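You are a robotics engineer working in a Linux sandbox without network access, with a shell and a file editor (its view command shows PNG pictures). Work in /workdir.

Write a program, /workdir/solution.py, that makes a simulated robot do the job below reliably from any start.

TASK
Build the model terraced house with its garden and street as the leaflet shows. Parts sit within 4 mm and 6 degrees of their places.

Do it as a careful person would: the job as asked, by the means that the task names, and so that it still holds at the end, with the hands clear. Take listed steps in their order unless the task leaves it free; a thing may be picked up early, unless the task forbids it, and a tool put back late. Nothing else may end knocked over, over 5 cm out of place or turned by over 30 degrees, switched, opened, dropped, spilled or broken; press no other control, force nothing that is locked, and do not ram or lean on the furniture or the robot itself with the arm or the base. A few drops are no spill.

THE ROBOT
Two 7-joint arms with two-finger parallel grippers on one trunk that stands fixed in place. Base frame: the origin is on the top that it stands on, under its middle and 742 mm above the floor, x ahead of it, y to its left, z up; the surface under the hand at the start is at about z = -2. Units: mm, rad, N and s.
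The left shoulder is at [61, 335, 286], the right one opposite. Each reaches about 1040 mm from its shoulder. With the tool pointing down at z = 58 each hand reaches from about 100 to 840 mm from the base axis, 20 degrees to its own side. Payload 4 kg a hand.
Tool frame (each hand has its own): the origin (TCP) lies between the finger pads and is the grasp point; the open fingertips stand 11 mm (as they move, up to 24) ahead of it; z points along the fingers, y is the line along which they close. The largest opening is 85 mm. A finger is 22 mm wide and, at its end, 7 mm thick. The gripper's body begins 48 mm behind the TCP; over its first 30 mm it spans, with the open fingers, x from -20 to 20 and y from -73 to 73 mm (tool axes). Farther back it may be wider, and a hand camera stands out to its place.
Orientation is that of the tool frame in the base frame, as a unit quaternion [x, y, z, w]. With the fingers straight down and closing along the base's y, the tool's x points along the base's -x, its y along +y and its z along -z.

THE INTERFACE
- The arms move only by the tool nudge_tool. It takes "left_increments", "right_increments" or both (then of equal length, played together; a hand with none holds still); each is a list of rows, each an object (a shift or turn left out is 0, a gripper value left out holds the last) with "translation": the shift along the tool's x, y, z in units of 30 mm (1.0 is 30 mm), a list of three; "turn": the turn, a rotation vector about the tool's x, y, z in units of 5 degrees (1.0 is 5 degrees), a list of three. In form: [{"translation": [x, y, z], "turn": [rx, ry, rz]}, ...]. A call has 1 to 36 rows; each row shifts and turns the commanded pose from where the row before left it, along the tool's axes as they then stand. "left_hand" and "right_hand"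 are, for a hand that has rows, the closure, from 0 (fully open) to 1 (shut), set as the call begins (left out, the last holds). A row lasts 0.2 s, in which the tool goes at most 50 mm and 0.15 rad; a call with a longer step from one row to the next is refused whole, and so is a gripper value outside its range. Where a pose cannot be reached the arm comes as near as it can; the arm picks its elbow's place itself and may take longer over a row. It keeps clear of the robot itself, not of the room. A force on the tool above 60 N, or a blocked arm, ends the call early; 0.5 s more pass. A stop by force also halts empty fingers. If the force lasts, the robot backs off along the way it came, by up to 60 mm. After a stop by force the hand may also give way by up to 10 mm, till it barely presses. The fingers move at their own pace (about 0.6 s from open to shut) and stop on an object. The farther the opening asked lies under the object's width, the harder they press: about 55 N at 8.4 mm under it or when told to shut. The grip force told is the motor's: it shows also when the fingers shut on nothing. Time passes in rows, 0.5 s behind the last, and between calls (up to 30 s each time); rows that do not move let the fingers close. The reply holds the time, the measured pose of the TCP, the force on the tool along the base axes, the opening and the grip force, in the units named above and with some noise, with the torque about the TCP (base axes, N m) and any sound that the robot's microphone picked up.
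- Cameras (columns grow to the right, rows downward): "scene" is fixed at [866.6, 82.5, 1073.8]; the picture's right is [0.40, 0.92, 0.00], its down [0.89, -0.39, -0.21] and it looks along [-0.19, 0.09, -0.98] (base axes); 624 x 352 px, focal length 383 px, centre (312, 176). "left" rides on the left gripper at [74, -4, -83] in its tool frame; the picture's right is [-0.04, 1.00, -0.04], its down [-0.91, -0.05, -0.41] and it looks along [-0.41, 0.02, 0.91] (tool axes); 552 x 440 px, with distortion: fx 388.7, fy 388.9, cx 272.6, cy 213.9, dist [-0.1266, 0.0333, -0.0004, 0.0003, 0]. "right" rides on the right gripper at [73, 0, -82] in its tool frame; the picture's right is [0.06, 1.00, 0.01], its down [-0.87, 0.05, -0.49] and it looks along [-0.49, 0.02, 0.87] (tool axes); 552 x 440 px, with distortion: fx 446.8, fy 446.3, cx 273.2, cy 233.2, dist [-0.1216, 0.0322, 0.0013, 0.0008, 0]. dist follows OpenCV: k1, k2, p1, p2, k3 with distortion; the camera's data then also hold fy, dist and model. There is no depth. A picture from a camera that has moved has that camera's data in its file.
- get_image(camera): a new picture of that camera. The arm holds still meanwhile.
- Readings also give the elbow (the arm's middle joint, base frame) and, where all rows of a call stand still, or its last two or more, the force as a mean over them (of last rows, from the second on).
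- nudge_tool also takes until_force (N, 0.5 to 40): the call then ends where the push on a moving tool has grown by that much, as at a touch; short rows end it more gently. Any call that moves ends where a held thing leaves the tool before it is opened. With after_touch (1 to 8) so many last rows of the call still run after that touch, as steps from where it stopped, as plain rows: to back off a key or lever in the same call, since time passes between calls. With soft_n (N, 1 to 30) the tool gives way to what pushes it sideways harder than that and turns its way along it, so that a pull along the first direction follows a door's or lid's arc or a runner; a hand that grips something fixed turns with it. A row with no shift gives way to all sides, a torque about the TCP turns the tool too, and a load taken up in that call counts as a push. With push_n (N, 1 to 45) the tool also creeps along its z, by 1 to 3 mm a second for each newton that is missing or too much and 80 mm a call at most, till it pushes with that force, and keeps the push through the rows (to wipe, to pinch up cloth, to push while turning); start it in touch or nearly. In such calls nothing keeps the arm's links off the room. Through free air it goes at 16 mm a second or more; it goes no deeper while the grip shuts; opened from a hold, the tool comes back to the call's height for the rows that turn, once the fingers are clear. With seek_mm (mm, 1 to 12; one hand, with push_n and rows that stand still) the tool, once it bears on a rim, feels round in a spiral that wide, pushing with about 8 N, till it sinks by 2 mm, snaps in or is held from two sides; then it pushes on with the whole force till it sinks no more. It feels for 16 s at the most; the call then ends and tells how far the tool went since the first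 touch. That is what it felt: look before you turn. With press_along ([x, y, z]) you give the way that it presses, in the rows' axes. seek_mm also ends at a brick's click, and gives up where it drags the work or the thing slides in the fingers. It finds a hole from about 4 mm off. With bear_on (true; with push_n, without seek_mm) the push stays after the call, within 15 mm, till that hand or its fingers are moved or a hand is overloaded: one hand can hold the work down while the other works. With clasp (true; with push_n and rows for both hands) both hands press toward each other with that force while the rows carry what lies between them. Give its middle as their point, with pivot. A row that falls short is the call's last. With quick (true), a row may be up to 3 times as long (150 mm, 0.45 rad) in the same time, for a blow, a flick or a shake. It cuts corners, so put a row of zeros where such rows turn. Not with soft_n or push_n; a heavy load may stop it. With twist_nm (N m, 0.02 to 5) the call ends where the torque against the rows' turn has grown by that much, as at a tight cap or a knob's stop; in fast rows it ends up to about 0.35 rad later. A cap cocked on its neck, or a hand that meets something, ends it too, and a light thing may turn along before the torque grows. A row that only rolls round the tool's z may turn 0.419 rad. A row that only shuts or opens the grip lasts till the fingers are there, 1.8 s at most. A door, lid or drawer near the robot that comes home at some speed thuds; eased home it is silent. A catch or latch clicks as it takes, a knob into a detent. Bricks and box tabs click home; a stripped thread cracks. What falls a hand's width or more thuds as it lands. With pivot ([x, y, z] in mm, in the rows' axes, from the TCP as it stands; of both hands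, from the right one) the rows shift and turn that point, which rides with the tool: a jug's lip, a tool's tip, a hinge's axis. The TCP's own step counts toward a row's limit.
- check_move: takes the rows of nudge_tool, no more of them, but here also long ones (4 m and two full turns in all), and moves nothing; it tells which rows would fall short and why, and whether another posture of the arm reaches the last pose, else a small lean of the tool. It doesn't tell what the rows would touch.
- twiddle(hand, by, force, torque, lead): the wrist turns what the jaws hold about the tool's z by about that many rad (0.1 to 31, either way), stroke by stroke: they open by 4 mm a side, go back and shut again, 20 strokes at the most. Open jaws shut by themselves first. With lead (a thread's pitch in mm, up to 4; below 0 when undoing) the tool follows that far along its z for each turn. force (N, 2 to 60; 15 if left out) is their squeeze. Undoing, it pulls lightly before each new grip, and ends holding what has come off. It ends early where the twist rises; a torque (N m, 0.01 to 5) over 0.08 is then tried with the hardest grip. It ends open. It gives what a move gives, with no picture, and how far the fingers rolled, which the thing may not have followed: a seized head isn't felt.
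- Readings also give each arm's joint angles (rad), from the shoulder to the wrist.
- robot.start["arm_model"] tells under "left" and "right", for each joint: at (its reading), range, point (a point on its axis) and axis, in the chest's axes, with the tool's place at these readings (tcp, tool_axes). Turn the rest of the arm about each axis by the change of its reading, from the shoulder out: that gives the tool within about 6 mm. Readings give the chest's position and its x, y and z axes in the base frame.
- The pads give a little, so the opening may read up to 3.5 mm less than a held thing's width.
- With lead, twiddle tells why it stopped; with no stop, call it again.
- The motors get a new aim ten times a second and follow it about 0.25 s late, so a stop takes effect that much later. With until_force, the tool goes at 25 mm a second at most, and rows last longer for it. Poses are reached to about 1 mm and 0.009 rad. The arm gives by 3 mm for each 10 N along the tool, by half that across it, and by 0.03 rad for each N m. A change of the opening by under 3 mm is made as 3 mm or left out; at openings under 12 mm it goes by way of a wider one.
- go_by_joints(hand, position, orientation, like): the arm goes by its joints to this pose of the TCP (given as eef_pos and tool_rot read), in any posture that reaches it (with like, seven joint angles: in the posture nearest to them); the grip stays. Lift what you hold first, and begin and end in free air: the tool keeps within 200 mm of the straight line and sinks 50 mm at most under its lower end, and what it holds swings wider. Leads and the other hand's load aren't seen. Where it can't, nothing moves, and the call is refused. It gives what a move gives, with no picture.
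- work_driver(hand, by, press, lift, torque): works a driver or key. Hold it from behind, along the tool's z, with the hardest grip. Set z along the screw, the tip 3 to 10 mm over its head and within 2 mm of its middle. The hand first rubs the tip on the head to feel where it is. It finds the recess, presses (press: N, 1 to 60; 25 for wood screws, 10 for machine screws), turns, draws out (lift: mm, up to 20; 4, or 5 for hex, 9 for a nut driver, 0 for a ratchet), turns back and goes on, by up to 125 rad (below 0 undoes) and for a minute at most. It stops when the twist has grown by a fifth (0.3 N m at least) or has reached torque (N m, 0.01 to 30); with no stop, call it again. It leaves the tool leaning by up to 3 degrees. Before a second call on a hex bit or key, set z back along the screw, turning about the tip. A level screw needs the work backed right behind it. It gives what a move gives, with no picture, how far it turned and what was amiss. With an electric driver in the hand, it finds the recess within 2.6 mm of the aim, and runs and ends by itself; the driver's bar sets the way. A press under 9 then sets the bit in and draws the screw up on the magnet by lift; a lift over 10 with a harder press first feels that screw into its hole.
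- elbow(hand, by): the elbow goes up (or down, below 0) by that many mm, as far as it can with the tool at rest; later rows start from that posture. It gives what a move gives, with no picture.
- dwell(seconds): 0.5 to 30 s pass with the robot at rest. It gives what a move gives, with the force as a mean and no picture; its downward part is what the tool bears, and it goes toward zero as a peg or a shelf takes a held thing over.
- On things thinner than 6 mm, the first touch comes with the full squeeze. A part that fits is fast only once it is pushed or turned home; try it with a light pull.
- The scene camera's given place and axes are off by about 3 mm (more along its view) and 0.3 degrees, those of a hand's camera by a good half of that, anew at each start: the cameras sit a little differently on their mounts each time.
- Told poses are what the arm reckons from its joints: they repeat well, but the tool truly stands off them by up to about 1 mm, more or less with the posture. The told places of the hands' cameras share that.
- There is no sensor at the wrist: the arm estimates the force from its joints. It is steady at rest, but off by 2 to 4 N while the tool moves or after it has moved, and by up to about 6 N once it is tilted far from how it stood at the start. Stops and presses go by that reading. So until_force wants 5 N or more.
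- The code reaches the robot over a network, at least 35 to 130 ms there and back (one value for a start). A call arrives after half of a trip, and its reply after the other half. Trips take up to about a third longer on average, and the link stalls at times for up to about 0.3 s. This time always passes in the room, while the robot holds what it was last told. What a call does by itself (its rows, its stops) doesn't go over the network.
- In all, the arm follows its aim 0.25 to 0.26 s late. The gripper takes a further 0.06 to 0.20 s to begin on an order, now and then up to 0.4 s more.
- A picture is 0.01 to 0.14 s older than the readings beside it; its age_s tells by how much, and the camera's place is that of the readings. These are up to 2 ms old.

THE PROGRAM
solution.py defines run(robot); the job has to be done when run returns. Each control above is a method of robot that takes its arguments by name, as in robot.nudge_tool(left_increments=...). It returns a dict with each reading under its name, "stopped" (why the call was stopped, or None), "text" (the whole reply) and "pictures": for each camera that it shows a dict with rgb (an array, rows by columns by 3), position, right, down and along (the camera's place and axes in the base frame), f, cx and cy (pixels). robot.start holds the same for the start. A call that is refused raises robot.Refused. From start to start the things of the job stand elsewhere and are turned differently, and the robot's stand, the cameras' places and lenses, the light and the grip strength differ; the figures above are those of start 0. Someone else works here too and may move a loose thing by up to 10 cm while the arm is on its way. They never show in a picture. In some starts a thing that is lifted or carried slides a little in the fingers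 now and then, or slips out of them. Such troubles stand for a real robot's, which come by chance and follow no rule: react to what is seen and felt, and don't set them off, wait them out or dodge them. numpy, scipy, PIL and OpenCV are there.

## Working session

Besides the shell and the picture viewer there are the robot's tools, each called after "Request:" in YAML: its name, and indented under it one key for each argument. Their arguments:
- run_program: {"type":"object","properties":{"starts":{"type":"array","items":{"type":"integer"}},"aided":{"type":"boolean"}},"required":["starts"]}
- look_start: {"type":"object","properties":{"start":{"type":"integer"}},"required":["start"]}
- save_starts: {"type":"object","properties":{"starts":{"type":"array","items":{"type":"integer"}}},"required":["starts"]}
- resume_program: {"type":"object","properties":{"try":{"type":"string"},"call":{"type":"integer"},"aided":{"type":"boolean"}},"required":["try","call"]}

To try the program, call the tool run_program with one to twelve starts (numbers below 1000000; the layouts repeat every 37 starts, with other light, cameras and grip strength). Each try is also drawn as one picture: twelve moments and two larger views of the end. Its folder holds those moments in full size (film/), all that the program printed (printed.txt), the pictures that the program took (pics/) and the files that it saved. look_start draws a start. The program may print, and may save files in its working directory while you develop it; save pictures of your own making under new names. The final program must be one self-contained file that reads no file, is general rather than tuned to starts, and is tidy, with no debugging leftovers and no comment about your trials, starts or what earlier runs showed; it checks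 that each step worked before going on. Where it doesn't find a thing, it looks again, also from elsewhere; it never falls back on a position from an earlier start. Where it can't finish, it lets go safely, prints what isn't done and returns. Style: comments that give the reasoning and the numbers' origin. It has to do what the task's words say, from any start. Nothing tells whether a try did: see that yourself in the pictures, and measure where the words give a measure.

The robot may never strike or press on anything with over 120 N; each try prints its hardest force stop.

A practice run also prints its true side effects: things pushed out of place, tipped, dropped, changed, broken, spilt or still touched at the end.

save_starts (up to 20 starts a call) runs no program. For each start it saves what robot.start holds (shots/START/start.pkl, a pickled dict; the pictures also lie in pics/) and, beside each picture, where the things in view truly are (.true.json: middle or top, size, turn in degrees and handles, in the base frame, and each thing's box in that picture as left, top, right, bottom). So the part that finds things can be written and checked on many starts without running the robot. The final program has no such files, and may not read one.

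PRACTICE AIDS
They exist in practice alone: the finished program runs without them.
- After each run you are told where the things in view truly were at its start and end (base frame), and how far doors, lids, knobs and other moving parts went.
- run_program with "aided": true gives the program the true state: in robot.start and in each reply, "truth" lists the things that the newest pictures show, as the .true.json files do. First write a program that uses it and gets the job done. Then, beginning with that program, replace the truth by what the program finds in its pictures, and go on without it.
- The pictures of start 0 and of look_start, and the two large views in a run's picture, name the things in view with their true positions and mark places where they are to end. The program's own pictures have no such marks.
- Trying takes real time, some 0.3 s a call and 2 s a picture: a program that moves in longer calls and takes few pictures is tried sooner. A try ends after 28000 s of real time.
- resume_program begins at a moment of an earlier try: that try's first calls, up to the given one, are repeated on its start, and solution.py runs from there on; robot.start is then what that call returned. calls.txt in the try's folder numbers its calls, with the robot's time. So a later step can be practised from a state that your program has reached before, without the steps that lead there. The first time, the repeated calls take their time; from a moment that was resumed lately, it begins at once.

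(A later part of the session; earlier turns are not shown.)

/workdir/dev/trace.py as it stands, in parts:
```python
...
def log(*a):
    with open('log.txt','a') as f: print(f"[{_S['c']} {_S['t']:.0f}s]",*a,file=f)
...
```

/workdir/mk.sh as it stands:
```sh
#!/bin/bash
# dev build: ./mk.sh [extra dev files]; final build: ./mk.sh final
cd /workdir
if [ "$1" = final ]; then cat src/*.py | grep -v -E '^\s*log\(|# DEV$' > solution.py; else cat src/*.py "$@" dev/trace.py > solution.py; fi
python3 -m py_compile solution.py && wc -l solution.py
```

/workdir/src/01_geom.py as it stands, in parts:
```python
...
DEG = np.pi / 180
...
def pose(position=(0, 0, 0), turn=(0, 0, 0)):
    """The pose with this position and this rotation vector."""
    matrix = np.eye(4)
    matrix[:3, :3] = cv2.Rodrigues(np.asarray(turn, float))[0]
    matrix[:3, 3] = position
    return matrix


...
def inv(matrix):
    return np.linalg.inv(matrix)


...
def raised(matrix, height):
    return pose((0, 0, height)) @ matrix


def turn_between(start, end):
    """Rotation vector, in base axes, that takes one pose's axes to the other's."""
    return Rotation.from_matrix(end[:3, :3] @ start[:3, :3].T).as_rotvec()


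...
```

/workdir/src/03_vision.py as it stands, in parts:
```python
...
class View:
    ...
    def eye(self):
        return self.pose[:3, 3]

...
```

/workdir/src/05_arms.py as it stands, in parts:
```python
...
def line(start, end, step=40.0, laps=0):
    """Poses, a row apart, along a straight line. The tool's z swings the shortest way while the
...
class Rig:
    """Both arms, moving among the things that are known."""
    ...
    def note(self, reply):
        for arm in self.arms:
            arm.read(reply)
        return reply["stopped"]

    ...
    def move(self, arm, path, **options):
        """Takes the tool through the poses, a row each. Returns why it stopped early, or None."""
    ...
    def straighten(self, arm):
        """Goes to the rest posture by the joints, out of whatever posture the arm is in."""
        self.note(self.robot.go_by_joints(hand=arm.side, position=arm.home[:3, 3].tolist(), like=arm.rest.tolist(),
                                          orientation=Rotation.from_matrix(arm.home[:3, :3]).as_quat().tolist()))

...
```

```bash
cd /workdir && ls dev runs | tr '\n' ' '; ls -t dev/e*.py | head -3; cat $(ls -t dev/e[0-9]*.py | head -1) | head -50; awk '$1>=104 && $1<=147' runs/014_start38/moves.txt | cut -c1-140
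```

```text
dev: base.py c1.py c2.py cam.py dims.py e1.py e2.py e3.py e4.py e5.py e6.py ed.py f1.py f2.py k1.py k2.py k3.py k4.py k5.py k6.py lib.py m1.py m2.py m3.py m4.py me.py mont.py p1.py p2.py portrait.py pv.py sn.py t_ik.py trace.py  runs: 002_start3 003_start0 004_start0 005_start0 006_start0 007_start0 007_start1 007_start10 007_start11 007_start2 007_start3 007_start4 007_start5 007_start6 007_start7 007_start8 007_start9 008_start37 008_start38 008_start39 008_start40 008_start41 008_start42 008_start43 008_start44 008_start45 008_start46 008_start47 008_start48 009_start37 009_start38 009_start40 010_start38 011_start38 012_start37 012_start38 012_start40 013_start40 014_start37 014_start38 014_start40 dev/e6.py
dev/ed.py
dev/e5.py

def run(robot):
    class A: pass
    arm=A(); arm.side='right'; Arm.read(arm,robot.start)
    def call(steps,tag,**o):
        rows=[]
        for s in steps:
            s=np.r_[s,0,0,0][:6]; new=pose(S['c'][:3,3]+s[:3])@pose(turn=s[3:]*DEG)@pose(-S['c'][:3,3])@S['c']; st=inv(S['c'])@new; S['c']=new
            rows.append({"translation":(st[:3,3]/30).tolist(),"turn":(turn_between(np.eye(4),st)/(5*DEG)).tolist()})
        r=robot.nudge_tool(right_increments=rows,**o); Arm.read(arm,r)
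        E.setdefault(tag,[]).append(np.r_[(arm.pose-S['c'])[:3,3],turn_between(S['c'],arm.pose)/DEG])
    E={}; S={'c':arm.pose.copy()}; O=np.zeros(3); rg=np.random.default_rng(0)
    def j(s=.3): return np.r_[rg.normal(size=2)*s,0]
    call([5*Z]*8,'up')
    for i in range(10): call([2.5*Z,-2.5*Z,O],'dither')
    for i in range(10): call([2.5*Z+j(),-2.5*Z,O],'dither+j')
    for i in range(8): call([2.5*Z+j(),-2.5*Z]+[O]*8,'dither+j+still')
    for i in range(8): call([6*Z+j()]+[-2*Z]*3,'6,-2x3')
    for i in range(8): call([6*Z+j()]+[-1*Z]*6,'6,-1x6')
    for i in range(8): call([8*Z+j(),-8*Z],'8,-8')
    for i in range(8): call([np.r_[j(),0,0,1.5],np.r_[O,0,0,-1.5]],'roll')
    for i in range(12): call([-2.5*Z],'down2.5')
    for i in range(12): call([1.2*Z],'up1.2')
    for i in range(12): call([-1.2*Z],'down1.2')
    for k,e in E.items(): log(k,'mean',np.mean(e,0),'sd',np.std(e,0),'\n    y',np.array(e)[:,1].round(1))
104 147.4 nudge l 16 {} [371.5, 300.9, 263.2] F [-3.8, -0.3, -2.8] w 85.1 0.2 q [-0.55  0.15  0.23  2.3  -0.95  1.22 -0.78]  
105 148.2 nudge l 1 {} [371.6, 300.9, 263.1] F [-3.8, -0.3, -2.9] w 85.1 0.1 q [-0.55  0.15  0.23  2.3  -0.95  1.22 -0.78]  
108 150.1 nudge r 4 {} [460.5, 150.3, 200.6] F [-0.8, -0.7, -0.1] w 3.5 74.1 q [ 0.84  0.85 -0.09  0.89  0.07  1.4  -0.75]  
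109 150.9 nudge r 1 {} [460.5, 150.6, 202.2] F [-1.9, 0.1, -1.2] w 3.5 74.2 q [ 0.83  0.86 -0.1   0.87  0.07  1.42 -0.74]  
110 151.6 nudge r 1 {} [460.4, 150.8, 200.1] F [-1.5, 0.1, -1.0] w 3.5 73.9 q [ 0.83  0.86 -0.1   0.88  0.07  1.41 -0.74]  
111 152.4 nudge r 1 {} [460.3, 150.8, 202.2] F [-0.1, -0.4, -2.8] w 3.5 74.1 q [ 0.84  0.85 -0.09  0.89  0.07  1.41 -0.76]  
112 153.1 nudge r 1 {} [460.5, 149.8, 200.0] F [-0.6, 0.4, -1.8] w 3.5 74.2 q [ 0.83  0.86 -0.1   0.88  0.07  1.41 -0.74]  
113 153.9 nudge r 1 {} [460.1, 150.6, 201.7] F [-0.3, 0.2, -2.6] w 3.5 74.0 q [ 0.83  0.86 -0.1   0.87  0.07  1.42 -0.74]  
114 154.6 nudge r 1 {} [460.3, 150.6, 200.4] F [0.2, 0.4, -2.2] w 3.5 74.3 q [ 0.83  0.86 -0.1   0.88  0.07  1.42 -0.74]  
117 155.9 nudge r 1 {} [459.7, 150.2, 201.4] F [1.0, 0.4, -1.9] w 3.5 73.9 q [ 0.84  0.85 -0.09  0.9   0.07  1.39 -0.76]  
118 156.7 nudge r 1 {} [460.8, 150.3, 201.6] F [0.4, -0.6, -1.7] w 3.5 74.5 q [ 0.84  0.85 -0.09  0.9   0.07  1.39 -0.75]  
119 157.4 nudge r 1 {} [459.6, 150.1, 203.7] F [0.4, -0.3, -2.3] w 3.5 74.2 q [ 0.84  0.84 -0.09  0.9   0.07  1.4  -0.75]  
120 158.2 nudge r 1 {} [461.0, 149.3, 199.7] F [0.4, 0.7, -0.7] w 3.5 74.1 q [ 0.84  0.85 -0.09  0.89  0.07  1.4  -0.75]  
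121 158.9 nudge r 1 {} [459.4, 150.4, 200.6] F [0.2, 0.8, -1.8] w 3.5 73.9 q [ 0.84  0.84 -0.09  0.91  0.07  1.39 -0.75]  
122 159.7 nudge r 1 {} [460.2, 150.4, 202.5] F [0.9, 0.5, -1.4] w 3.5 74.3 q [ 0.84  0.85 -0.09  0.9   0.07  1.4  -0.75]  
123 160.4 nudge r 1 {} [460.2, 149.9, 201.0] F [0.8, 1.1, -0.7] w 3.5 74.2 q [ 0.84  0.85 -0.09  0.89  0.07  1.4  -0.76]  
126 161.8 nudge r 1 {} [460.1, 150.3, 202.6] F [-0.2, 0.0, -2.1] w 3.5 74.0 q [ 0.84  0.84 -0.09  0.9   0.07  1.4  -0.75]  
127 162.5 nudge r 1 {} [460.3, 149.9, 199.8] F [0.1, -0.1, -1.2] w 3.5 74.1 q [ 0.83  0.85 -0.09  0.9   0.07  1.39 -0.75]  
128 163.3 nudge r 1 {} [459.6, 151.6, 203.3] F [0.5, -1.0, -2.0] w 3.5 73.7 q [ 0.84  0.85 -0.09  0.88  0.07  1.42 -0.75]  
129 164.0 nudge r 1 {} [459.6, 149.9, 199.5] F [0.6, -0.1, -0.3] w 3.5 74.3 q [ 0.84  0.84 -0.09  0.92  0.07  1.38 -0.75]  
130 164.8 nudge r 1 {} [460.7, 150.9, 201.1] F [0.0, -1.4, 0.3] w 3.5 73.9 q [ 0.84  0.86 -0.09  0.88  0.07  1.41 -0.76]  
131 165.5 nudge r 1 {} [459.7, 150.5, 202.9] F [0.3, -0.9, -1.7] w 3.5 75.0 q [ 0.84  0.85 -0.09  0.89  0.07  1.4  -0.75]  
132 166.3 nudge r 1 {} [459.6, 150.4, 200.7] F [-0.2, 0.9, -0.5] w 3.5 74.2 q [ 0.84  0.84 -0.09  0.91  0.07  1.38 -0.75]  
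135 167.6 nudge r 1 {} [460.6, 150.7, 202.2] F [0.2, -0.2, -1.5] w 3.5 74.0 q [ 0.84  0.86 -0.09  0.88  0.07  1.41 -0.75]  
136 168.3 nudge r 1 {} [460.7, 149.8, 201.3] F [0.0, -0.3, -0.4] w 3.5 74.2 q [ 0.84  0.84 -0.09  0.91  0.07  1.38 -0.76]  
137 169.1 nudge r 1 {} [459.5, 150.3, 202.2] F [0.7, -0.9, -1.6] w 3.5 73.8 q [ 0.84  0.85 -0.09  0.89  0.07  1.4  -0.75]  
138 169.8 nudge r 1 {} [460.5, 150.8, 201.1] F [0.7, -0.7, -2.3] w 3.5 73.9 q [ 0.84  0.85 -0.09  0.89  0.08  1.4  -0.75]  
139 170.6 nudge r 1 {} [459.8, 150.5, 202.2] F [0.4, -0.5, -3.2] w 3.5 74.3 q [ 0.84  0.85 -0.09  0.9   0.08  1.4  -0.75]  
140 171.3 nudge r 1 {} [460.2, 150.1, 200.6] F [0.5, 0.1, -1.6] w 3.5 73.8 q [ 0.84  0.85 -0.09  0.9   0.07  1.4  -0.75]  
141 172.1 nudge r 1 {} [459.9, 150.0, 202.7] F [-0.8, -0.8, -3.1] w 3.5 73.4 q [ 0.84  0.84 -0.09  0.9   0.07  1.39 -0.75]  
142 172.8 nudge r 1 {} [460.0, 150.5, 200.9] F [0.6, -1.3, -2.1] w 3.5 74.0 q [ 0.84  0.85 -0.09  0.9   0.08  1.4  -0.75]  
143 175.4 nudge r 10 {'until_force': 6} [460.2, 150.4, 179.6] F [0.3, -1.6, 0.2] w 3.5 74.0 q [ 0.84  0.86 -0.09  0.94  0.08  1.34 -0.75]  
144 177.9 nudge r 10 {'until_force': 6} [460.5, 150.4, 144.5] F [-0.5, -0.6, 1.4] w 3.5 74.1 q [ 0.84  0.89 -0.09  1.    0.08  1.25 -0.76]  
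145 180.5 nudge r 10 {'until_force': 6} [460.0, 150.5, 109.9] F [-0.6, -0.8, -1.4] w 3.5 73.3 q [ 0.84  0.92 -0.08  1.04  0.08  1.18 -0.76] 
146 183.0 nudge r 10 {'until_force': 6} [460.1, 150.2, 81.2] F [0.3, -0.3, 1.3] w 3.5 73.8 q [ 0.83  0.96 -0.11  1.07  0.11  1.11 -0.78]  
147 185.6 nudge r 10 {'until_force': 6} [460.0, 150.4, 75.0] F [0.4, 0.0, 2.4] w 3.5 74.0 q [ 0.83  0.96 -0.11  1.08  0.11  1.1  -0.78] stop
```

```bash
cd /workdir && cat runs/013_start40/log.txt | cut -c1-200; cat dev/e5.py; cat runs/011_start38/log.txt | head -40 | cut -c1-200
```

```text
[97 264s] up mean [-0.3  0.   0.   0.   0.   0. ] sd [0. 0. 0. 0. 0. 0.] 
    y [0.]
[97 264s] dither mean [ 0.06 -0.17 -0.01  0.    0.    0.  ] sd [0.22 0.18 0.24 0.   0.   0.  ] 
    y [-0.2 -0.2  0.  -0.4 -0.4 -0.4 -0.2  0.   0.1  0. ]
[97 264s] dither+j mean [-0.18 -0.33  0.17  0.    0.    0.  ] sd [0.28 0.19 0.23 0.   0.   0.  ] 
    y [-0.5 -0.1 -0.5 -0.7 -0.1 -0.2 -0.5 -0.1 -0.3 -0.3]
[97 264s] dither+j+still mean [-0.02 -0.18  0.03  0.    0.    0.  ] sd [0.24 0.33 0.14 0.   0.   0.  ] 
    y [-0.5 -0.7  0.2 -0.5  0.3 -0.  -0.1 -0.2]
[97 264s] 6,-2x3 mean [-0.49 -0.03 -0.15  0.    0.    0.  ] sd [0.29 0.18 0.31 0.   0.   0.  ] 
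    y [-0.2 -0.2  0.  -0.1  0.3 -0.2 -0.2  0.2]
[97 264s] 6,-1x6 mean [-1.2   0.28 -0.57  0.    0.    0.  ] sd [0.28 0.22 0.43 0.   0.   0.  ] 
    y [ 0.4  0.4  0.3  0.4  0.5  0.3  0.3 -0.3]
[97 264s] 8,-8 mean [-1.71  0.33 -0.29  0.04 -0.07  0.  ] sd [0.21 0.3  0.3  0.06 0.06 0.  ] 
    y [ 0.5  0.2  0.2  0.1 -0.2  0.7  0.5  0.7]
[97 264s] roll mean [-1.86  0.22 -0.95 -0.11 -0.03  0.31] sd [0.36 0.21 0.44 0.09 0.16 0.11] 
    y [ 0.3  0.   0.5  0.2  0.4  0.4 -0.2  0.1]
[97 264s] down2.5 mean [-1.71  0.31 -0.7  -0.14 -0.27  0.22] sd [0.11 0.23 0.29 0.03 0.05 0.  ] 
    y [-0.3  0.2  0.3  0.4  0.2  0.5  0.3  0.6  0.6  0.5  0.4  0.4]
[97 264s] up1.2 mean [-1.68  0.44 -1.02 -0.13 -0.32  0.23] sd [0.09 0.09 0.16 0.   0.04 0.03] 
    y [0.3 0.6 0.6 0.4 0.5 0.5 0.4 0.5 0.4 0.4 0.5 0.6]
[97 264s] down1.2 mean [-1.63  0.36 -0.89 -0.13 -0.25  0.22] sd [0.09 0.09 0.22 0.   0.04 0.  ] 
    y [0.5 0.4 0.4 0.4 0.5 0.2 0.4 0.3 0.4 0.4 0.3 0.5]

def grid(xs,ys,z,step): return np.array(list(itertools.product(np.arange(*xs,step),np.arange(*ys,step),[z])))
def yaws(a): return poses((0,0,0),np.outer(a*DEG,Z))
def run(robot):
    g=Rig(robot)
    for a in g.arms[::-1]: g.straighten(a)
    v=g.picture()
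    for name,sc,G,A in (('plot',0.96,grid((300,800),(-300,500),10,8),yaws(np.arange(0,360,4.))),('mat',0.96,grid((300,800),(-300,500),0,12),yaws(np.arange(0,360,2.))),('leaflet',1,grid((100,500),(-400,500),-5,12),yaws(np.arange(30,150,3.)))):
        sh=model(name,sc); C=[Thing(name,sh,p) for p in sweep(sh,[v],G,A,SOFT if name=='plot' else BROAD,wanted=5)]
        m=[search(c,[v],g.things,Play([],c.pose,(6,6,3),(0,0,1.5),0.02*(sc<1)),(BROAD,SOFT,SOFT,SHARP,SHARP)) for c in C]; g.things.append(C[np.argmax(m)])
    mat=g.things[1]
    for arm,xs in ((g.right,(-400,-270,-140,-10)),(g.left,(440,300,160,20))):
        g.set_width(arm,50); g.picture(arm); g.set_width(arm,WIDEST)
        for x,y in [(x,100) for x in xs]+[(x,-100) for x in xs[::-1]]:
            t=_tm.process_time(); v=g.look_down(arm,apply(mat.pose,(x,y,0)),335); log(arm.side,x,y,v and v.eye,round(_tm.process_time()-t,1))
        g.park(arm)
    import os; log(os.cpu_count(),os.uname())
[1 0s] t0 left mount [-0.14  0.25 -0.25] [0.06 0.06 0.02] [383.8 253.  351.3] [ 0.    0.01 -1.  ]
[2 0s] t0 right mount [ 0.08 -0.01 -0.31] [-0.01  0.02  0.07] [536.9 -88.  269.8] [ 0.  0. -1.]
[2 0s] ['stopped', 'text', 'taken', 'truth', 'pictures']
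[4 1s] t1 left mount [-0.14  0.05 -0.25] [0.07 0.04 0.01] [383.8 253.  351.3] [ 0.    0.01 -1.  ]
[6 2s] t1 right mount [-0.02  0.09 -0.21] [-0.01  0.01  0.05] [536.8 -88.1 269.8] [ 0.  0. -1.]
[8 3s] t2 left mount [-0.03 -0.12 -0.06] [-0.02  0.03 -0.02] [383.8 253.1 362. ] [ 0.  0. -1.]
[10 4s] t2 right mount [-0.22  0.19 -0.21] [-0.02 -0.03  0.01] [536.6 -87.9 279.9] [ 0.  0. -1.]
[13 13s] rest right mount [-0.44 -0.03 -0.09] [ 0.12 -0.33 -0.01] [ 494.  -372.   331.7] [-0. -0. -1.]
[16 21s] rest left mount [-0.21  0.36  0.08] [ 0.14 -0.35 -0.02] [494.2 372.2 332. ] [-0.  0. -1.]
[16 21s] [[   1.    -0.1   -0.   494. ]
 [  -0.1   -1.    -0.  -372. ]
 [  -0.     0.    -1.   331.8]
 [   0.     0.     0.     1. ]]
[18 24s] (0, 0, 60) right mount [-0.27 -0.03 -0.05] [-0.04 -0.35 -0.01] [ 494.  -372.5  331.6] [ 0.  0. -1.]
[20 28s] (0, 0, -60) right mount [-0.21 -0.16 -0.22] [ 0.21 -0.25 -0.02] [ 494.  -372.   331.3] [ 0. -0. -1.]
[22 31s] (0, 40, 0) right mount [ 0.11  0.08 -0.  ] [ 0.07 -0.39  0.05] [ 493.9 -372.1  332.7] [ 0.64 -0.06 -0.77]
[24 36s] (0, -30, 0) right mount [ 0.23 -0.04 -0.14] [ 0.13 -0.4  -0.04] [ 491.7 -372.4  331.3] [-0.48  0.05 -0.88]
[26 38s] (40, 0, 0) right mount [-0.27  0.02 -0.23] [ 0.09 -0.24  0.05] [ 496.5 -371.8  332.3] [ 0.03  0.64 -0.77]
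[28 41s] (-40, 0, 0) right mount [-0.21  0.07 -0.58] [ 0.14 -0.24 -0.18] [ 494.1 -372.3  331.1] [-0.07 -0.64 -0.77]
[30 43s] (0, 0, 0) right mount [-0.22 -0.13 -0.17] [ 0.09 -0.37 -0.03] [ 494.3 -371.8  331.9] [ 0. -0. -1.]
[35 49s] mid right mount [-0.34  0.03 -0.24] [ 0.16 -0.34 -0.02] [517.8  20.5 259.7] [-0. -0. -1.]
[105 119s] go mean [-2.2   1.3  -0.5  -0.23  0.01  0.   -1.2  -1.1   0.1 ] sd [0. 0. 0. 0. 0. 0. 0. 0. 0.]
[105 119s] still mean [-2.2   0.47 -0.27 -0.11  0.01  0.   -1.03 -1.03  0.07] sd [0.   0.05 0.05 0.   0.   0.   0.05 0.05 0.05]
[105 119s] dither2.5 mean [-1.98  0.44 -0.46 -0.11  0.01  0.   -0.08  0.25 -0.95] sd [0.12 0.07 0.12 0.   0.   0.   0.35 0.33 0.74]
[105 119s] dither2.5+still mean [-1.76  0.47 -0.44 -0.11  0.01  0.    0.3   1.43 -1.3 ] sd [0.07 0.09 0.22 0.   0.   0.   0.71 1.13 0.57]
[105 119s] down2.5 mean [-1.83  0.69 -0.41 -0.11  0.01  0.    0.34  2.29  0.74] sd [0.11 0.15 0.21 0.   0.   0.   0.54 0.56 0.47]
[105 119s] down1.2x2 mean [-1.84  0.97 -0.46 -0.11  0.01  0.   -0.17  1.44  0.68] sd [0.13 0.13 0.24 0.   0.   0.   0.43 0.67 0.37]
[105 119s] down.4x4 mean [-1.9   1.04 -0.55 -0.11  0.01  0.   -0.45  0.06  2.08] sd [0.18 0.11 0.35 0.   0.   0.   0.45 0.61 0.87]
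[105 119s] up5 mean [-2.22  0.68 -0.45 -0.04 -0.04  0.    0.32  0.37 -1.33] sd [0.34 0.11 0.32 0.05 0.06 0.   0.79 0.78 0.5 ]
[105 119s] down3x2 uf mean [-2.16  0.77 -0.71 -0.11  0.01  0.    0.11  0.11  0.45] sd [0.22 0.3  0.35 0.   0.   0.   0.72 0.45 0.65]
```

```bash
cd /workdir && cat > dev/e7.py <<'E'

def run(robot):
    g=Rig(robot); arm=g.right; g.straighten(arm)
    g.move(arm,line(arm.pose,pose((30,200,-60))@arm.pose)); g.move(arm,[arm.pose]*3)
    def call(rows,tag,n,**o):
        out=[]
        for i in range(n):
            b=arm.pose
            g.note(robot.nudge_tool(right_increments=[{"translation":(np.array(r[:3])/30).tolist(),"turn":(np.r_[r[3:],0,0,0][:3]/5).tolist()} for r in rows],**o))
            d=inv(b)@arm.pose; out.append(np.r_[d[:3,3],turn_between(np.eye(4),d)/DEG])
        log(tag,rows,'\n',np.array(out).T.round(2))
    call([(0.3,0,1.2)],'a',10)
    call([(0.3,0,0)],'b',8)
    call([(0,0.7,-1.2)],'c',8)
    call([(0.6,0.6,0.6)],'d',6)
    call([(0,0,1.2,0,0.2,0)],'e',9)
    call([(0,0,-1.2,0,0,0.2)],'f',9)
    call([(0,0,0,0.2,-0.6,0)],'g',6)
    call([(0,0,0,0,0,-1)],'h',5)
    call([(0.3,0,1.2)],'i',8,until_force=6)
    call([(0,0,3.5)]*3,'j',4,until_force=6)
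E
./mk.sh dev/e7.py
```

```text
1893 solution.py
```

Request:
run_program:
  starts: [38]
  aided: true

```text
start 38: the program ran to its end; ended at 68 s after 76 calls; force stops 0; side effects: none; picture: runs/015_start38/film.png
truly, at the start (base frame, mm): model house plot middle [507.0, 91.0, 66.0], turned 99.0 degrees; yard wall middle [521.0, -133.0, 30.0], turned -104.0 degrees; front door wall middle [471.0, -132.0, 30.0], turned 85.0 degrees; two window wall middle [385.0, -143.0, 30.0], turned -92.0 degrees; two window wall middle [592.0, -130.0, 30.0], turned 73.0 degrees; plain brick wall middle [507.0, -277.0, 30.0], turned -110.0 degrees; plain brick wall middle [578.0, -284.0, 30.0], turned 90.0 degrees; plain brick wall middle [404.0, -274.0, 30.0], turned -97.0 degrees; plain brick wall middle [485.0, -256.0, 30.0], turned -106.0 degrees; bay window middle [632.0, 256.0, 21.0], turned -75.0 degrees; bay roof middle [582.0, 316.0, 4.0], turned 75.0 degrees; slate roof middle [393.0, 324.0, 39.0], turned -148.0 degrees; chimney stack middle [516.0, 361.0, 11.0], turned -59.0 degrees; chimney pot middle [507.0, -54.0, 8.0], turned 32.0 degrees; chimney pot middle [662.0, 33.0, 8.0], turned -74.0 degrees; tiled path middle [649.0, 525.0, -3.0], turned -179.0 degrees
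truly, at the end (base frame, mm): model house plot middle [507.0, 91.0, 66.0], turned 99.0 degrees; yard wall middle [521.0, -133.0, 30.0], turned -104.0 degrees; front door wall middle [471.0, -132.0, 30.0], turned 85.0 degrees; two window wall middle [385.0, -143.0, 30.0], turned -92.0 degrees; two window wall middle [592.0, -130.0, 30.0], turned 73.0 degrees; plain brick wall middle [507.0, -277.0, 30.0], turned -110.0 degrees; plain brick wall middle [578.0, -284.0, 30.0], turned 90.0 degrees; plain brick wall middle [404.0, -274.0, 30.0], turned -97.0 degrees; plain brick wall middle [485.0, -256.0, 30.0], turned -106.0 degrees; bay window middle [632.0, 256.0, 21.0], turned -75.0 degrees; bay roof middle [582.0, 316.0, 4.0], turned 75.0 degrees; slate roof middle [393.0, 324.0, 39.0], turned -148.0 degrees; chimney stack middle [516.0, 361.0, 11.0], turned -59.0 degrees; chimney pot middle [507.0, -54.0, 8.0], turned 32.0 degrees; tiled path middle [649.0, 525.0, -3.0], turned -179.0 degrees; garden railing middle [679.0, 241.0, 14.0], turned -70.0 degrees
real 46 cpu 1 sim 68 pics 0
```

```bash
cd /workdir && cat runs/015_start38/log.txt | tr -s ' '
```

```text
[13 20s] a [(0.3, 0, 1.2)] 
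 [[ 0.71 0.35 0.25 -0.44 1.08 -0.19 1.02 0.04 -0.2 0.34]
 [ 0.93 -0.53 0.13 -0.07 -0.23 0.06 -0.42 -0.22 0.37 0.42]
 [ 1.3 1.8 0.9 1.2 1.4 1.2 1. 1.1 1.3 1.3 ]
 [-0. -0.02 0.02 -0.02 0.02 -0.02 0. 0. 0. 0.02]
 [ 0. -0.11 0.11 -0.11 0.11 -0.11 0. 0. 0. 0.11]
 [-0. -0. 0. -0. 0. -0. -0. -0. -0. 0. ]]
[21 26s] b [(0.3, 0, 0)] 
 [[-0.06 1.06 -0.1 0.29 0.84 -0.1 0.76 -0.29]
 [-0.19 -0.64 0.03 1.27 -0.68 0.03 -0.24 0.09]
 [ 0.1 0.1 -0. -0.2 0.3 -0.3 -0.3 -0.1 ]
 [-0.02 0.02 -0. -0. -0.13 0.13 -0.02 0.02]
 [-0.11 0.11 0. 0. -0.1 0.1 -0.11 0.11]
 [-0. 0. -0. -0. -0. 0. -0. 0. ]]
[29 32s] c [(0, 0.7, -1.2)] 
 [[ 0.74 -0.25 -0.5 0.65 -0.12 -0.41 -0.15 0.64]
 [ 1.03 -0.13 1.42 0.74 -0.06 1.7 -0.16 1.38]
 [-1. -1.1 -1.4 -0.6 -1.3 -1.3 -1. -1.4 ]
 [-0. -0. -0. -0. -0. -0. -0. -0.02]
 [ 0. 0. 0. 0. 0. 0. 0. -0.11]
 [-0. -0. -0. -0. -0. -0. -0. -0. ]]
[35 36s] d [(0.6, 0.6, 0.6)] 
 [[ 0.07 0.44 1.38 0.55 -0.03 0.74]
 [-0.12 1.43 0.41 0.77 -0.1 1.03]
 [-0.1 1.3 -0.1 1.1 -0.1 1.1 ]
 [ 0.02 -0. -0.02 0.02 -0. -0. ]
 [ 0.11 0. -0.11 0.11 0. 0. ]
 [ 0. -0. -0. 0. -0. -0. ]]
[44 43s] e [(0, 0, 1.2, 0, 0.2, 0)] 
 [[ 0.47 -0.29 0.03 0.37 -0.58 0.01 0.19 -0.34 0.18]
 [-0.15 0.09 -0.22 -0.12 -0.14 0.09 0.03 -0. 0.04]
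 [ 1.3 0.9 1.1 1.5 1.3 0.8 1.3 0.99 1.61]
 [-0. 0.16 0. 0. -0.25 0.02 0.3 0. 0. ]
 [ 0. 0.32 -0. -0. 0.62 0.11 0.42 0. 0. ]
 [-0. -0.11 0. 0. 0.11 0. -0.11 0. 0. ]]
[53 50s] f [(0, 0, -1.2, 0, 0, 0.2)] 
 [[-0.03 0.06 -0.03 -0.03 0.09 0.06 -0.31 0.29 0.19]
 [-0.19 0.09 0.12 0.12 -0.13 0.09 -0.1 0.12 -0.16]
 [-1. -1. -1.4 -1.3 -0.9 -1.1 -1.21 -1.39 -0.99]
 [ 0. -0.01 -0. -0. -0.01 -0. -0.01 -0. -0. ]
 [ 0. 0. 0. 0. 0. 0. -0. -0. -0. ]
 [ 0. 0.58 0. 0. 0.47 0. 0.45 -0. -0. ]]
[59 54s] g [(0, 0, 0, 0.2, -0.6, 0)] 
 [[-0.09 0.33 0.16 -0.13 -0.5 0.61]
 [ 0.03 0.63 -0.16 -0.38 0.38 -0.41]
 [-0. -0.49 0.1 -0.1 -0.1 0.39]
 [-0. 0.39 0.15 0.15 0.23 0.23]
 [-0. -1.11 -0.49 -0.49 -0.73 -0.73]
 [-0. 0.36 0. -0.11 0. 0. ]]
[64 58s] h [(0, 0, 0, 0, 0, -1)] 
 [[ 0.03 -0.25 0.06 0.12 0.03]
 [ 0.09 0.19 -0.13 0.07 0.1 ]
 [-0.1 0.2 -0.1 -0.01 0.2 ]
 [-0.02 0.17 -0.01 -0.01 -0.13]
 [-0.01 0.42 -0.01 -0.01 0. ]
 [-0.94 -1.04 -0.92 -0.92 -1.04]]
[72 64s] i [(0.3, 0, 1.2)] 
 [[-0.09 0.11 0.03 0.9 -0.14 -0.09 1.22 -0.19]
 [-0.04 0.32 0.03 -0.6 0.17 -0.04 -0.58 0.39]
 [ 1.2 1.29 1.1 1.09 1.1 1.2 1.08 1. ]
 [ 0. 0. 0. 0. 0. 0. 0. 0. ]
 [-0. -0. -0. -0. -0. -0. -0. -0. ]
 [ 0. 0. 0. 0. 0. 0. 0. 0. ]]
[76 68s] j [(0, 0, 3.5), (0, 0, 3.5), (0, 0, 3.5)] 
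 [[ 0.15 0.14 -0.37 0.42]
 [ 0.2 0.18 0.55 -0.72]
 [10.9 10.2 11.1 10.01]
 [ 0. 0. 0. 0. ]
 [-0. -0. -0. -0. ]
 [ 0. 0. 0. 0. ]]
```

```bash
cd /workdir && cat > dev/e7.py <<'E'

def run(robot):
    g=Rig(robot); arm=g.left; g.straighten(g.right); g.straighten(arm)
    base=pose((536,123,230),(0,10*DEG,0))@pose(-arm.pose[:3,3])@arm.pose
    g.move(arm,line(arm.pose,base)); g.move(arm,[arm.pose]*3)
    rg=np.random.default_rng(0); E={}
    def shifted(p,s,t): return pose(p[:3,3]+s,t)@pose(-p[:3,3])@p
    def err(goal): return np.r_[(arm.pose-goal)[:3,3],turn_between(goal,arm.pose)/DEG]
    def via(goal,mm,deg,still):
        e=err(goal); s=np.where(e>0,-1,1)
        end=lambda: goal if deg else shifted(arm.pose,(goal-arm.pose)[:3,3],np.zeros(3))
        g.move(arm,[shifted(end(),s[:3]*mm,s[3:]*deg*DEG)]*(1+still))
        g.move(arm,[end()]*(1+still))
    for i in range(12):
        goal=shifted(base,rg.normal(size=3),rg.normal(size=3)*.4*DEG)
        via(goal,1.7,.9,2); E.setdefault('six',[]).append(err(goal))
        via(goal,1.7,0,2); E.setdefault('three',[]).append(err(goal))
        via(goal,1.3,0,0); E.setdefault('three0',[]).append(err(goal))
        b=arm.pose; g.move(arm,[raised(b,-1.2*k) for k in range(1,8)],until_force=6); E.setdefault('down',[]).append(err(raised(goal,-8.4)))
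        b=arm.pose; g.move(arm,[raised(b,-3.5*k) for k in range(1,12)],until_force=6); E.setdefault('down2',[]).append(err(raised(goal,-8.4-38.5)))
        g.move(arm,line(arm.pose,base))
    for k,e in E.items(): log(k,'mean',np.mean(e,0),'sd',np.std(e,0),'max',np.abs(e).max(0))
E
./mk.sh dev/e7.py
```

```text
1894 solution.py
```

Request:
run_program:
  starts: [38]
  aided: true

```text
start 38: the program ran to its end; ended at 161 s after 112 calls; force stops 0; side effects: none; picture: runs/016_start38/film.png
truly, at the start (base frame, mm): model house plot middle [507.0, 91.0, 66.0], turned 99.0 degrees; yard wall middle [521.0, -133.0, 30.0], turned -104.0 degrees; front door wall middle [471.0, -132.0, 30.0], turned 85.0 degrees; two window wall middle [385.0, -143.0, 30.0], turned -92.0 degrees; two window wall middle [592.0, -130.0, 30.0], turned 73.0 degrees; plain brick wall middle [507.0, -277.0, 30.0], turned -110.0 degrees; plain brick wall middle [578.0, -284.0, 30.0], turned 90.0 degrees; plain brick wall middle [404.0, -274.0, 30.0], turned -97.0 degrees; plain brick wall middle [485.0, -256.0, 30.0], turned -106.0 degrees; bay window middle [632.0, 256.0, 21.0], turned -75.0 degrees; bay roof middle [582.0, 316.0, 4.0], turned 75.0 degrees; slate roof middle [393.0, 324.0, 39.0], turned -148.0 degrees; chimney stack middle [516.0, 361.0, 11.0], turned -59.0 degrees; chimney pot middle [507.0, -54.0, 8.0], turned 32.0 degrees; chimney pot middle [662.0, 33.0, 8.0], turned -74.0 degrees; tiled path middle [649.0, 525.0, -3.0], turned -179.0 degrees
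truly, at the end (base frame, mm): model house plot middle [507.0, 91.0, 66.0], turned 99.0 degrees; yard wall middle [521.0, -133.0, 30.0], turned -104.0 degrees; front door wall middle [471.0, -132.0, 30.0], turned 85.0 degrees; two window wall middle [385.0, -143.0, 30.0], turned -92.0 degrees; two window wall middle [592.0, -130.0, 30.0], turned 73.0 degrees; plain brick wall middle [507.0, -277.0, 30.0], turned -110.0 degrees; plain brick wall middle [578.0, -284.0, 30.0], turned 90.0 degrees; plain brick wall middle [404.0, -274.0, 30.0], turned -97.0 degrees; plain brick wall middle [485.0, -256.0, 30.0], turned -106.0 degrees; bay window middle [632.0, 256.0, 21.0], turned -75.0 degrees; bay roof middle [582.0, 316.0, 4.0], turned 75.0 degrees; slate roof middle [393.0, 324.0, 39.0], turned -148.0 degrees; chimney stack middle [516.0, 361.0, 11.0], turned -59.0 degrees; chimney pot middle [507.0, -54.0, 8.0], turned 32.0 degrees; tiled path middle [649.0, 525.0, -3.0], turned -179.0 degrees; garden railing middle [679.0, 241.0, 14.0], turned -70.0 degrees
real 106 cpu 1 sim 161 pics 0
```

```bash
cd /workdir && cat runs/016_start38/log.txt | tr -s ' '
```

```text
[112 161s] six mean [ 0.02 0.04 0.05 -0.05 0.02 -0.05] sd [0.31 0.3 0.44 0.24 0.26 0.19] max [0.61 0.51 0.86 0.66 0.47 0.33]
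[112 161s] three mean [-0.06 -0.05 -0.02 -0.04 0.03 -0.05] sd [0.25 0.37 0.4 0.24 0.26 0.18] max [0.43 0.58 0.68 0.66 0.47 0.32]
[112 161s] three0 mean [ 0.04 0.01 0.06 -0.03 0.03 -0.05] sd [0.53 0.52 0.4 0.25 0.26 0.19] max [0.91 1.13 0.66 0.66 0.47 0.32]
[112 161s] down mean [-0.02 -0.19 -0.18 -0.03 0.05 -0.05] sd [0.36 0.43 0.58 0.24 0.24 0.19] max [0.88 0.92 1.37 0.66 0.47 0.32]
[112 161s] down2 mean [ 0.12 -0.21 -0.01 -0.03 0.08 -0.05] sd [0.43 0.68 0.66 0.25 0.23 0.19] max [0.99 1.15 1.67 0.67 0.47 0.32]
```

```bash
cd /workdir && cat > dev/e7.py <<'E'

def run(robot):
    g=Rig(robot); arm=g.left; g.straighten(g.right); g.straighten(arm)
    base=pose((536,123,230),(0,10*DEG,0))@pose(-arm.pose[:3,3])@arm.pose
    g.move(arm,line(arm.pose,base)); g.move(arm,[arm.pose]*3)
    rg=np.random.default_rng(0); E={}
    def shifted(p,s,t): return pose(p[:3,3]+s,t)@pose(-p[:3,3])@p
    def err(goal): return np.r_[(arm.pose-goal)[:3,3],turn_between(goal,arm.pose)/DEG]
    def via(goal,mm,deg,still,**o):
        end=goal if deg else shifted(arm.pose,(goal-arm.pose)[:3,3],np.zeros(3))
        g.move(arm,[shifted(end,np.ones(3)*mm*k,np.ones(3)*deg*DEG*k) for k in (1,1,0)]+[end]*still,**o)
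    for i in range(10):
        goal=shifted(base,rg.normal(size=3),rg.normal(size=3)*.4*DEG)
        for k in range(2): via(goal,2.5,1.2,2); E.setdefault(f'six{k}',[]).append(err(goal))
        for k in range(3): via(goal,2.5,0,2); E.setdefault(f'three{k}',[]).append(err(goal))
        g.move(arm,[arm.pose]*5); E.setdefault(f'still',[]).append(err(goal))
        b=arm.pose; g.move(arm,[raised(b,-1.2*k) for k in range(1,8)],until_force=6); E.setdefault('down',[]).append(err(raised(goal,-8.4)))
        b=arm.pose; g.move(arm,[raised(b,-2.2*k) for k in range(1,12)],until_force=6); E.setdefault('down2',[]).append(err(raised(goal,-8.4-24.2)))
        g.move(arm,line(arm.pose,base))
    for k,e in E.items(): log(k,'mean',np.mean(e,0),'sd',np.std(e,0),'\n',np.array(e)[:,:2].T.round(1))
E
./mk.sh dev/e7.py
```

```text
1892 solution.py
```

Request:
run_program:
  starts: [38]
  aided: true

```text
start 38: the program ran to its end; ended at 169 s after 94 calls; force stops 0; side effects: none; picture: runs/017_start38/film.png
truly, at the start (base frame, mm): model house plot middle [507.0, 91.0, 66.0], turned 99.0 degrees; yard wall middle [521.0, -133.0, 30.0], turned -104.0 degrees; front door wall middle [471.0, -132.0, 30.0], turned 85.0 degrees; two window wall middle [385.0, -143.0, 30.0], turned -92.0 degrees; two window wall middle [592.0, -130.0, 30.0], turned 73.0 degrees; plain brick wall middle [507.0, -277.0, 30.0], turned -110.0 degrees; plain brick wall middle [578.0, -284.0, 30.0], turned 90.0 degrees; plain brick wall middle [404.0, -274.0, 30.0], turned -97.0 degrees; plain brick wall middle [485.0, -256.0, 30.0], turned -106.0 degrees; bay window middle [632.0, 256.0, 21.0], turned -75.0 degrees; bay roof middle [582.0, 316.0, 4.0], turned 75.0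 degrees; slate roof middle [393.0, 324.0, 39.0], turned -148.0 degrees; chimney stack middle [516.0, 361.0, 11.0], turned -59.0 degrees; chimney pot middle [507.0, -54.0, 8.0], turned 32.0 degrees; chimney pot middle [662.0, 33.0, 8.0], turned -74.0 degrees; tiled path middle [649.0, 525.0, -3.0], turned -179.0 degrees
truly, at the end (base frame, mm): model house plot middle [507.0, 91.0, 66.0], turned 99.0 degrees; yard wall middle [521.0, -133.0, 30.0], turned -104.0 degrees; front door wall middle [471.0, -132.0, 30.0], turned 85.0 degrees; two window wall middle [385.0, -143.0, 30.0], turned -92.0 degrees; two window wall middle [592.0, -130.0, 30.0], turned 73.0 degrees; plain brick wall middle [507.0, -277.0, 30.0], turned -110.0 degrees; plain brick wall middle [578.0, -284.0, 30.0], turned 90.0 degrees; plain brick wall middle [404.0, -274.0, 30.0], turned -97.0 degrees; plain brick wall middle [485.0, -256.0, 30.0], turned -106.0 degrees; bay window middle [632.0, 256.0, 21.0], turned -75.0 degrees; bay roof middle [582.0, 316.0, 4.0], turned 75.0 degrees; slate roof middle [393.0, 324.0, 39.0], turned -148.0 degrees; chimney stack middle [516.0, 361.0, 11.0], turned -59.0 degrees; chimney pot middle [507.0, -54.0, 8.0], turned 32.0 degrees; tiled path middle [649.0, 525.0, -3.0], turned -179.0 degrees; garden railing middle [679.0, 241.0, 14.0], turned -70.0 degrees
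real 110 cpu 1 sim 169 pics 0
```

```bash
cd /workdir && cat runs/017_start38/log.txt | tr -s ' '
```

```text
[94 169s] six0 mean [ 0.01 -0.17 -0.01 0.11 -0. 0.11] sd [0.47 0.3 0.27 0.17 0.12 0.16] 
 [[-0.6 -0.1 0.7 0.6 -0. 0.7 -0.2 -0.3 -0.4 -0.2]
 [ 0.2 0.1 -0.3 -0.8 0.1 0. -0.4 0. -0.4 -0.2]]
[94 169s] six1 mean [-0.08 0.06 -0.11 -0.04 0.04 -0.01] sd [0.41 0.38 0.33 0.17 0.13 0.2 ] 
 [[ 0.4 -0.2 -0.9 -0.7 0.2 -0.1 0.4 -0. 0.3 -0.1]
 [-0.1 0.1 -0.5 0.1 -0.4 -0.1 0.3 -0.1 0.9 0.4]]
[94 169s] three0 mean [ 0.31 0.07 -0.12 -0.04 0.04 -0.04] sd [0.27 0.25 0.27 0.17 0.13 0.2 ] 
 [[-0. 0.2 0.1 1. 0.3 0.3 0.5 0.1 0.3 0.4]
 [-0.2 -0.2 0.3 0.4 0.3 0.4 0. -0.1 -0.3 0.1]]
[94 169s] three1 mean [-0.05 -0.13 -0.04 -0.03 0.05 -0.05] sd [0.37 0.2 0.46 0.16 0.13 0.2 ] 
 [[-0.1 0.3 0.6 -0.5 -0.6 0.2 0.2 -0. -0.1 -0.4]
 [-0.2 -0. -0.2 0.3 -0.4 -0.5 0. 0. -0.1 -0.2]]
[94 169s] three2 mean [-0.04 -0.07 0.18 -0.03 0.05 -0.03] sd [0.59 0.36 0.44 0.16 0.13 0.2 ] 
 [[ 0.1 -0.4 -0.6 1. 0.7 -0.6 -0.9 -0.2 0.2 0.4]
 [ 0. 0.1 -0.1 -0.7 0.6 0.3 -0.5 -0.2 0.1 -0.3]]
[94 169s] still mean [-0.01 -0.08 0.16 -0.03 0.05 -0.02] sd [0.56 0.35 0.39 0.17 0.13 0.22] 
 [[ 0.1 -0.3 -0.6 1. 0.7 -0.6 -0.8 -0.1 0.2 0.4]
 [ 0. 0.1 -0.1 -0.7 0.5 0.3 -0.5 -0.2 0.1 -0.3]]
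[94 169s] down mean [ 0.31 -0.27 -0.15 -0.04 0.07 -0.03] sd [0.37 0.27 0.36 0.18 0.1 0.22] 
 [[ 0.2 0.5 -0.1 0.5 0.9 -0.3 -0. 0.6 0.1 0.8]
 [ 0. -0. -0.3 -0.6 -0.1 -0.3 -0.5 -0.5 0.2 -0.6]]
[94 169s] down2 mean [ 0.15 -0.3 -0.64 -0.02 0.08 -0.05] sd [0.57 0.3 0.34 0.15 0.11 0.2 ] 
 [[-0.9 0.5 0. 0.7 1.2 -0.1 -0.5 0.2 0.3 0.2]
 [ 0. -0.1 -0.4 -0.6 -0.3 -0.3 -0.7 -0.2 0.3 -0.7]]
```

```bash
cd /workdir
cat dev/portrait.py dev/dims.py dev/m3.py dev/pv.py dev/sn.py
```

```text
_watch=Builder.watch
def watch(self,arm,tools,focus):
    if arm.load.name in ('roof','lamp','tree','pillar box','pot','railing') and not any(t.name==arm.load.name for t in self.built):
        w=self.other(arm); back=arm.pose; self.park(w)
        up=pointing(self.plot.pose[:3,3]*(1,1,0)+(0,0,390),-Z,back[:3,0])
        if self.travel(arm,up):
            c=apply(arm.pose@arm.hold,arm.load.shape.middle); n=0; d=300 if arm.load.name=='roof' else 200; last=-999
            for b in range(0,360,10):
                out=np.array([np.cos(b*DEG),np.sin(b*DEG),-0.25 if arm.load.name=='roof' and n else -0.05])
                if n<3 and b-last>35 and self.travel(w,w.looking(c+d*out,c,-Z)):
                    self.move(w,[w.pose]); v=self.picture(w); log('portrait',arm.load.name,v.n); n+=1; last=b
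            self.park(w); self.go(arm,back)
    return _watch(self,arm,tools,focus)
Builder.watch=watch
from lib import *
from scipy.spatial import cKDTree
class Dims:
    """parametric model; plays() gives Play-like objects for fit()"""
    def __init__(s,make,P): s.make,s.P,s.things=make,dict(P),[]; s.keys=list(P)
    def add(s,name,where,scale):
        t=Thing(name,None,where); t.scale=scale; s.things.append(t); s.rebuild([t]); return t
    def rebuild(s,things=None):
        M=s.make(**s.P); D=[s.make(**{**s.P,k:s.P[k]+0.01}) for k in s.keys]; pts=[];der=[]
        for i,(c,col) in enumerate(M['solids']):
            if not col: continue
            d=np.stack([(m['solids'][i][0]-c)/0.01 for m in D],1)
            for a,b,*_ in Solid(c,col).edges:
                ia,ib=length(c-a).argmin(),length(c-b).argmin(); n=max(2,int(length(a-b)*4)); t=((np.arange(n)+.5)/n)[:,None]
                pts.append(a+(b-a)*t); der.append(d[ia]*(1-t[...,None])+d[ib]*t[...,None])
        s.tree,s.der=cKDTree(np.vstack(pts)),np.vstack(der); cache={}
        for t in things or s.things:
            if t.scale not in cache: cache[t.scale]=Shape(scale=t.scale,**M)
            t.shape=cache[t.scale]
    def plays(s,sd=1.0):
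        out=[]
        for k in range(0,len(s.keys),7):
            class P:
                ks=s.keys[k:k+7]; k0=k; taken=np.zeros(7)
                def rates(p,m,points,grad):
                    R=np.zeros((len(points),7))
                    if m in s.things:
                        d=s.der[s.tree.query(apply(inv(m.pose),points)/m.scale)[1]][:,p.k0:p.k0+7]
                        R[:,:d.shape[1]]=(d*(grad@m.pose[:3,:3])[:,None]).sum(2)*m.scale*sd
                    return R
                def take(p,step):
                    p.taken=p.taken+step
                    for key,x in zip(p.ks,step): s.P[key]+=x*sd
                    if p.k0+7>=len(s.keys): s.rebuild()
            out.append(P())
        return out
    def show(s): print({k:round(float(v),1) for k,v in s.P.items()})
def gather(D,name,sets,which=0,shift=(0,0,0),pick=None):
    groups=[]
    for run,idx in sets:
        r=Run(run)
        for i in idx:
            v=r.view(i)
            for a in r.g.arms:
                if a.load: a.load.pose=a.pose@a.hold
            c=[t for t in r.g.things if t.name==name]; t=([a.load for a in r.g.arms if a.load in c] or c)[which]
            th=D.add(name,t.pose@pose(shift),r.g.scale); others=[o for o in r.g.things if o is not t]
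            m=search(th,[v],others,Play([],pose(th.middle),1.5,0.1),(BROAD,SOFT,SOFT,SHARP,SHARP),150)
            print(i,round(m,2),end='; ')
            if m<0.15: D.things.remove(th); continue
            v.outline=lambda q,_,o=v.outline,t=th,others=others: o(q,others) if q is t else (np.zeros((0,3)),)*2
            groups.append(v)
    print(); return groups
def solve(D,V,turn=0.15,sd=1.5):
    for reaches in ((4,3,2,2,1.5),(2,1.5,1.5)):
        fit(D.things,V,D.plays(sd)+[Play([t],t.pose@pose(t.shape.middle),1.0,turn) for t in D.things],reaches=reaches)
    D.show()
from dims import *
def roof(L,W,eave,apex,r0,r1,rt,cx,ch,cy,cz,px,py,pt,plx,pl0):
    gable=[(x,y,z) for x in (-L,L) for y,z in ((-W,6),(W,6),(-W,eave),(W,eave),(0,apex))]
    return dict(solids=[(np.array(gable,float),"slate"),(box((r0,r1),3,(40,rt)),"clay"),(box((cx-ch,cx+ch),cy,(41,cz)),"tiles"),(box(plx,40,(pl0,6)),'black'),(box(60,46,(pl0,6)),'black')]
        +[(peg(px,s*py,cz,pt),"wood") for s in (-1,1)],patches=[(box((s*L,s*L),W,(0,55)),"brick") for s in (-1,1)],pitch=2.0)
D=Dims(roof,dict(L=84,W=66,eave=9.5,apex=51,r0=-46,r1=80,rt=62,cx=-68,ch=12,cy=21,cz=52,px=-68,py=11,pt=86,plx=66,pl0=0))
groups=[]
for run,idx in (('014_start38',[127,128,129,130,131,132,133,138,139,148]),('014_start40',[133,134,135,136,137,138,139,148,149,156])):
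    r=Run(run)
    for i in idx:
        v=r.view(i); t=[t for t in r.g.things if t.name=='roof'][0]
        for a in r.g.arms:
            if a.load: a.load.pose=a.pose@a.hold
        th=D.add('roof',t.pose@pose((-2,0,0)),r.g.scale); v.hands+=[a.load for a in r.g.arms if a.load and a.load is not t]
        m=search(th,[v],[],Play([],pose(th.middle),2,0.3),(BROAD,SOFT,SOFT,SHARP,SHARP),200)
        far=pose((0,0,0)); k=len(groups); far=pose((3000*k,7000*k,0))@inv(v.pose)   # keep the groups apart
        th.pose=far@th.pose; v.hands=[h.at(far@h.pose) for h in v.hands]; v.pose=far@v.pose
        groups.append((v,th)); print(i,round(m,2),end='; ')
V=[g[0] for g in groups]; T=D.things
for v,t in groups:
    o=v.outline; v.outline=lambda th,others,o=o,t=t: o(th,[]) if th is t else (np.zeros((0,3)),)*2
for rep in range(2):
    fit(T,V,D.plays(1.5)+[Play([t],t.pose@pose(t.shape.middle),1.0,0.3) for t in T],reaches=(4,3,2,2,1.5) if rep==0 else (2,1.5,1.5)); D.show()
mont([overlay(V[k],[T[k]],crop=T[k],size=600) for k in (2,5,6,12)],2,'/workdir/tmp/a.png')
# python3 dev/pv.py RUN:idx ... : picture with the load (or all things with +) overlaid, beside the raw one
from lib import *
ims=[]
for a in sys.argv[1:]:
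    run,i=a.split(':'); r=Run(run); v=r.view(int(i)); arm=[a for a in r.g.arms if a.load][0]; p=arm.load; p.pose=arm.pose@arm.hold
    search(p,[v],[],Play([],pose(p.middle),2,0),(BROAD,SOFT,SOFT,SHARP))
    ims+=[overlay(v,[p.at(raised(p.pose,999))],crop=p,size=600),overlay(v,[p],crop=p,size=600)]
mont(ims,2,'/workdir/tmp/a.png')
# python3 dev/sn.py RUN [-r radius] idx...  : overlay of the fitted things at a measure
from lib import *
args=sys.argv[2:]; R=None
if args[0]=='-r': R=float(args[1]); args=args[2:]
r=Run(sys.argv[1]); ims=[]
for i in map(int,args):
    s=pickle.load(open(f'{r.dir}/snap_{i:03d}.pkl','rb'))
    for n,p in s['views']:
        v=r.view(n); v.pose=p
        for t,(_,q) in zip(r.g.things,s['things']): t.pose=q
        T=[r.g.things[k] for k in s['drawn']]
        c=Thing('c',Shape([(box(R,R,R),'wood')]),T[0].pose) if R else Thing('c',Shape([(T[0].shape.corners*(1.25,1,1.2)-(0,0,20),'wood')]),T[0].pose)
        ims.append(overlay(v,T,r.g.things,crop=c,size=600))
mont(ims,2,'/workdir/tmp/a.png')
```

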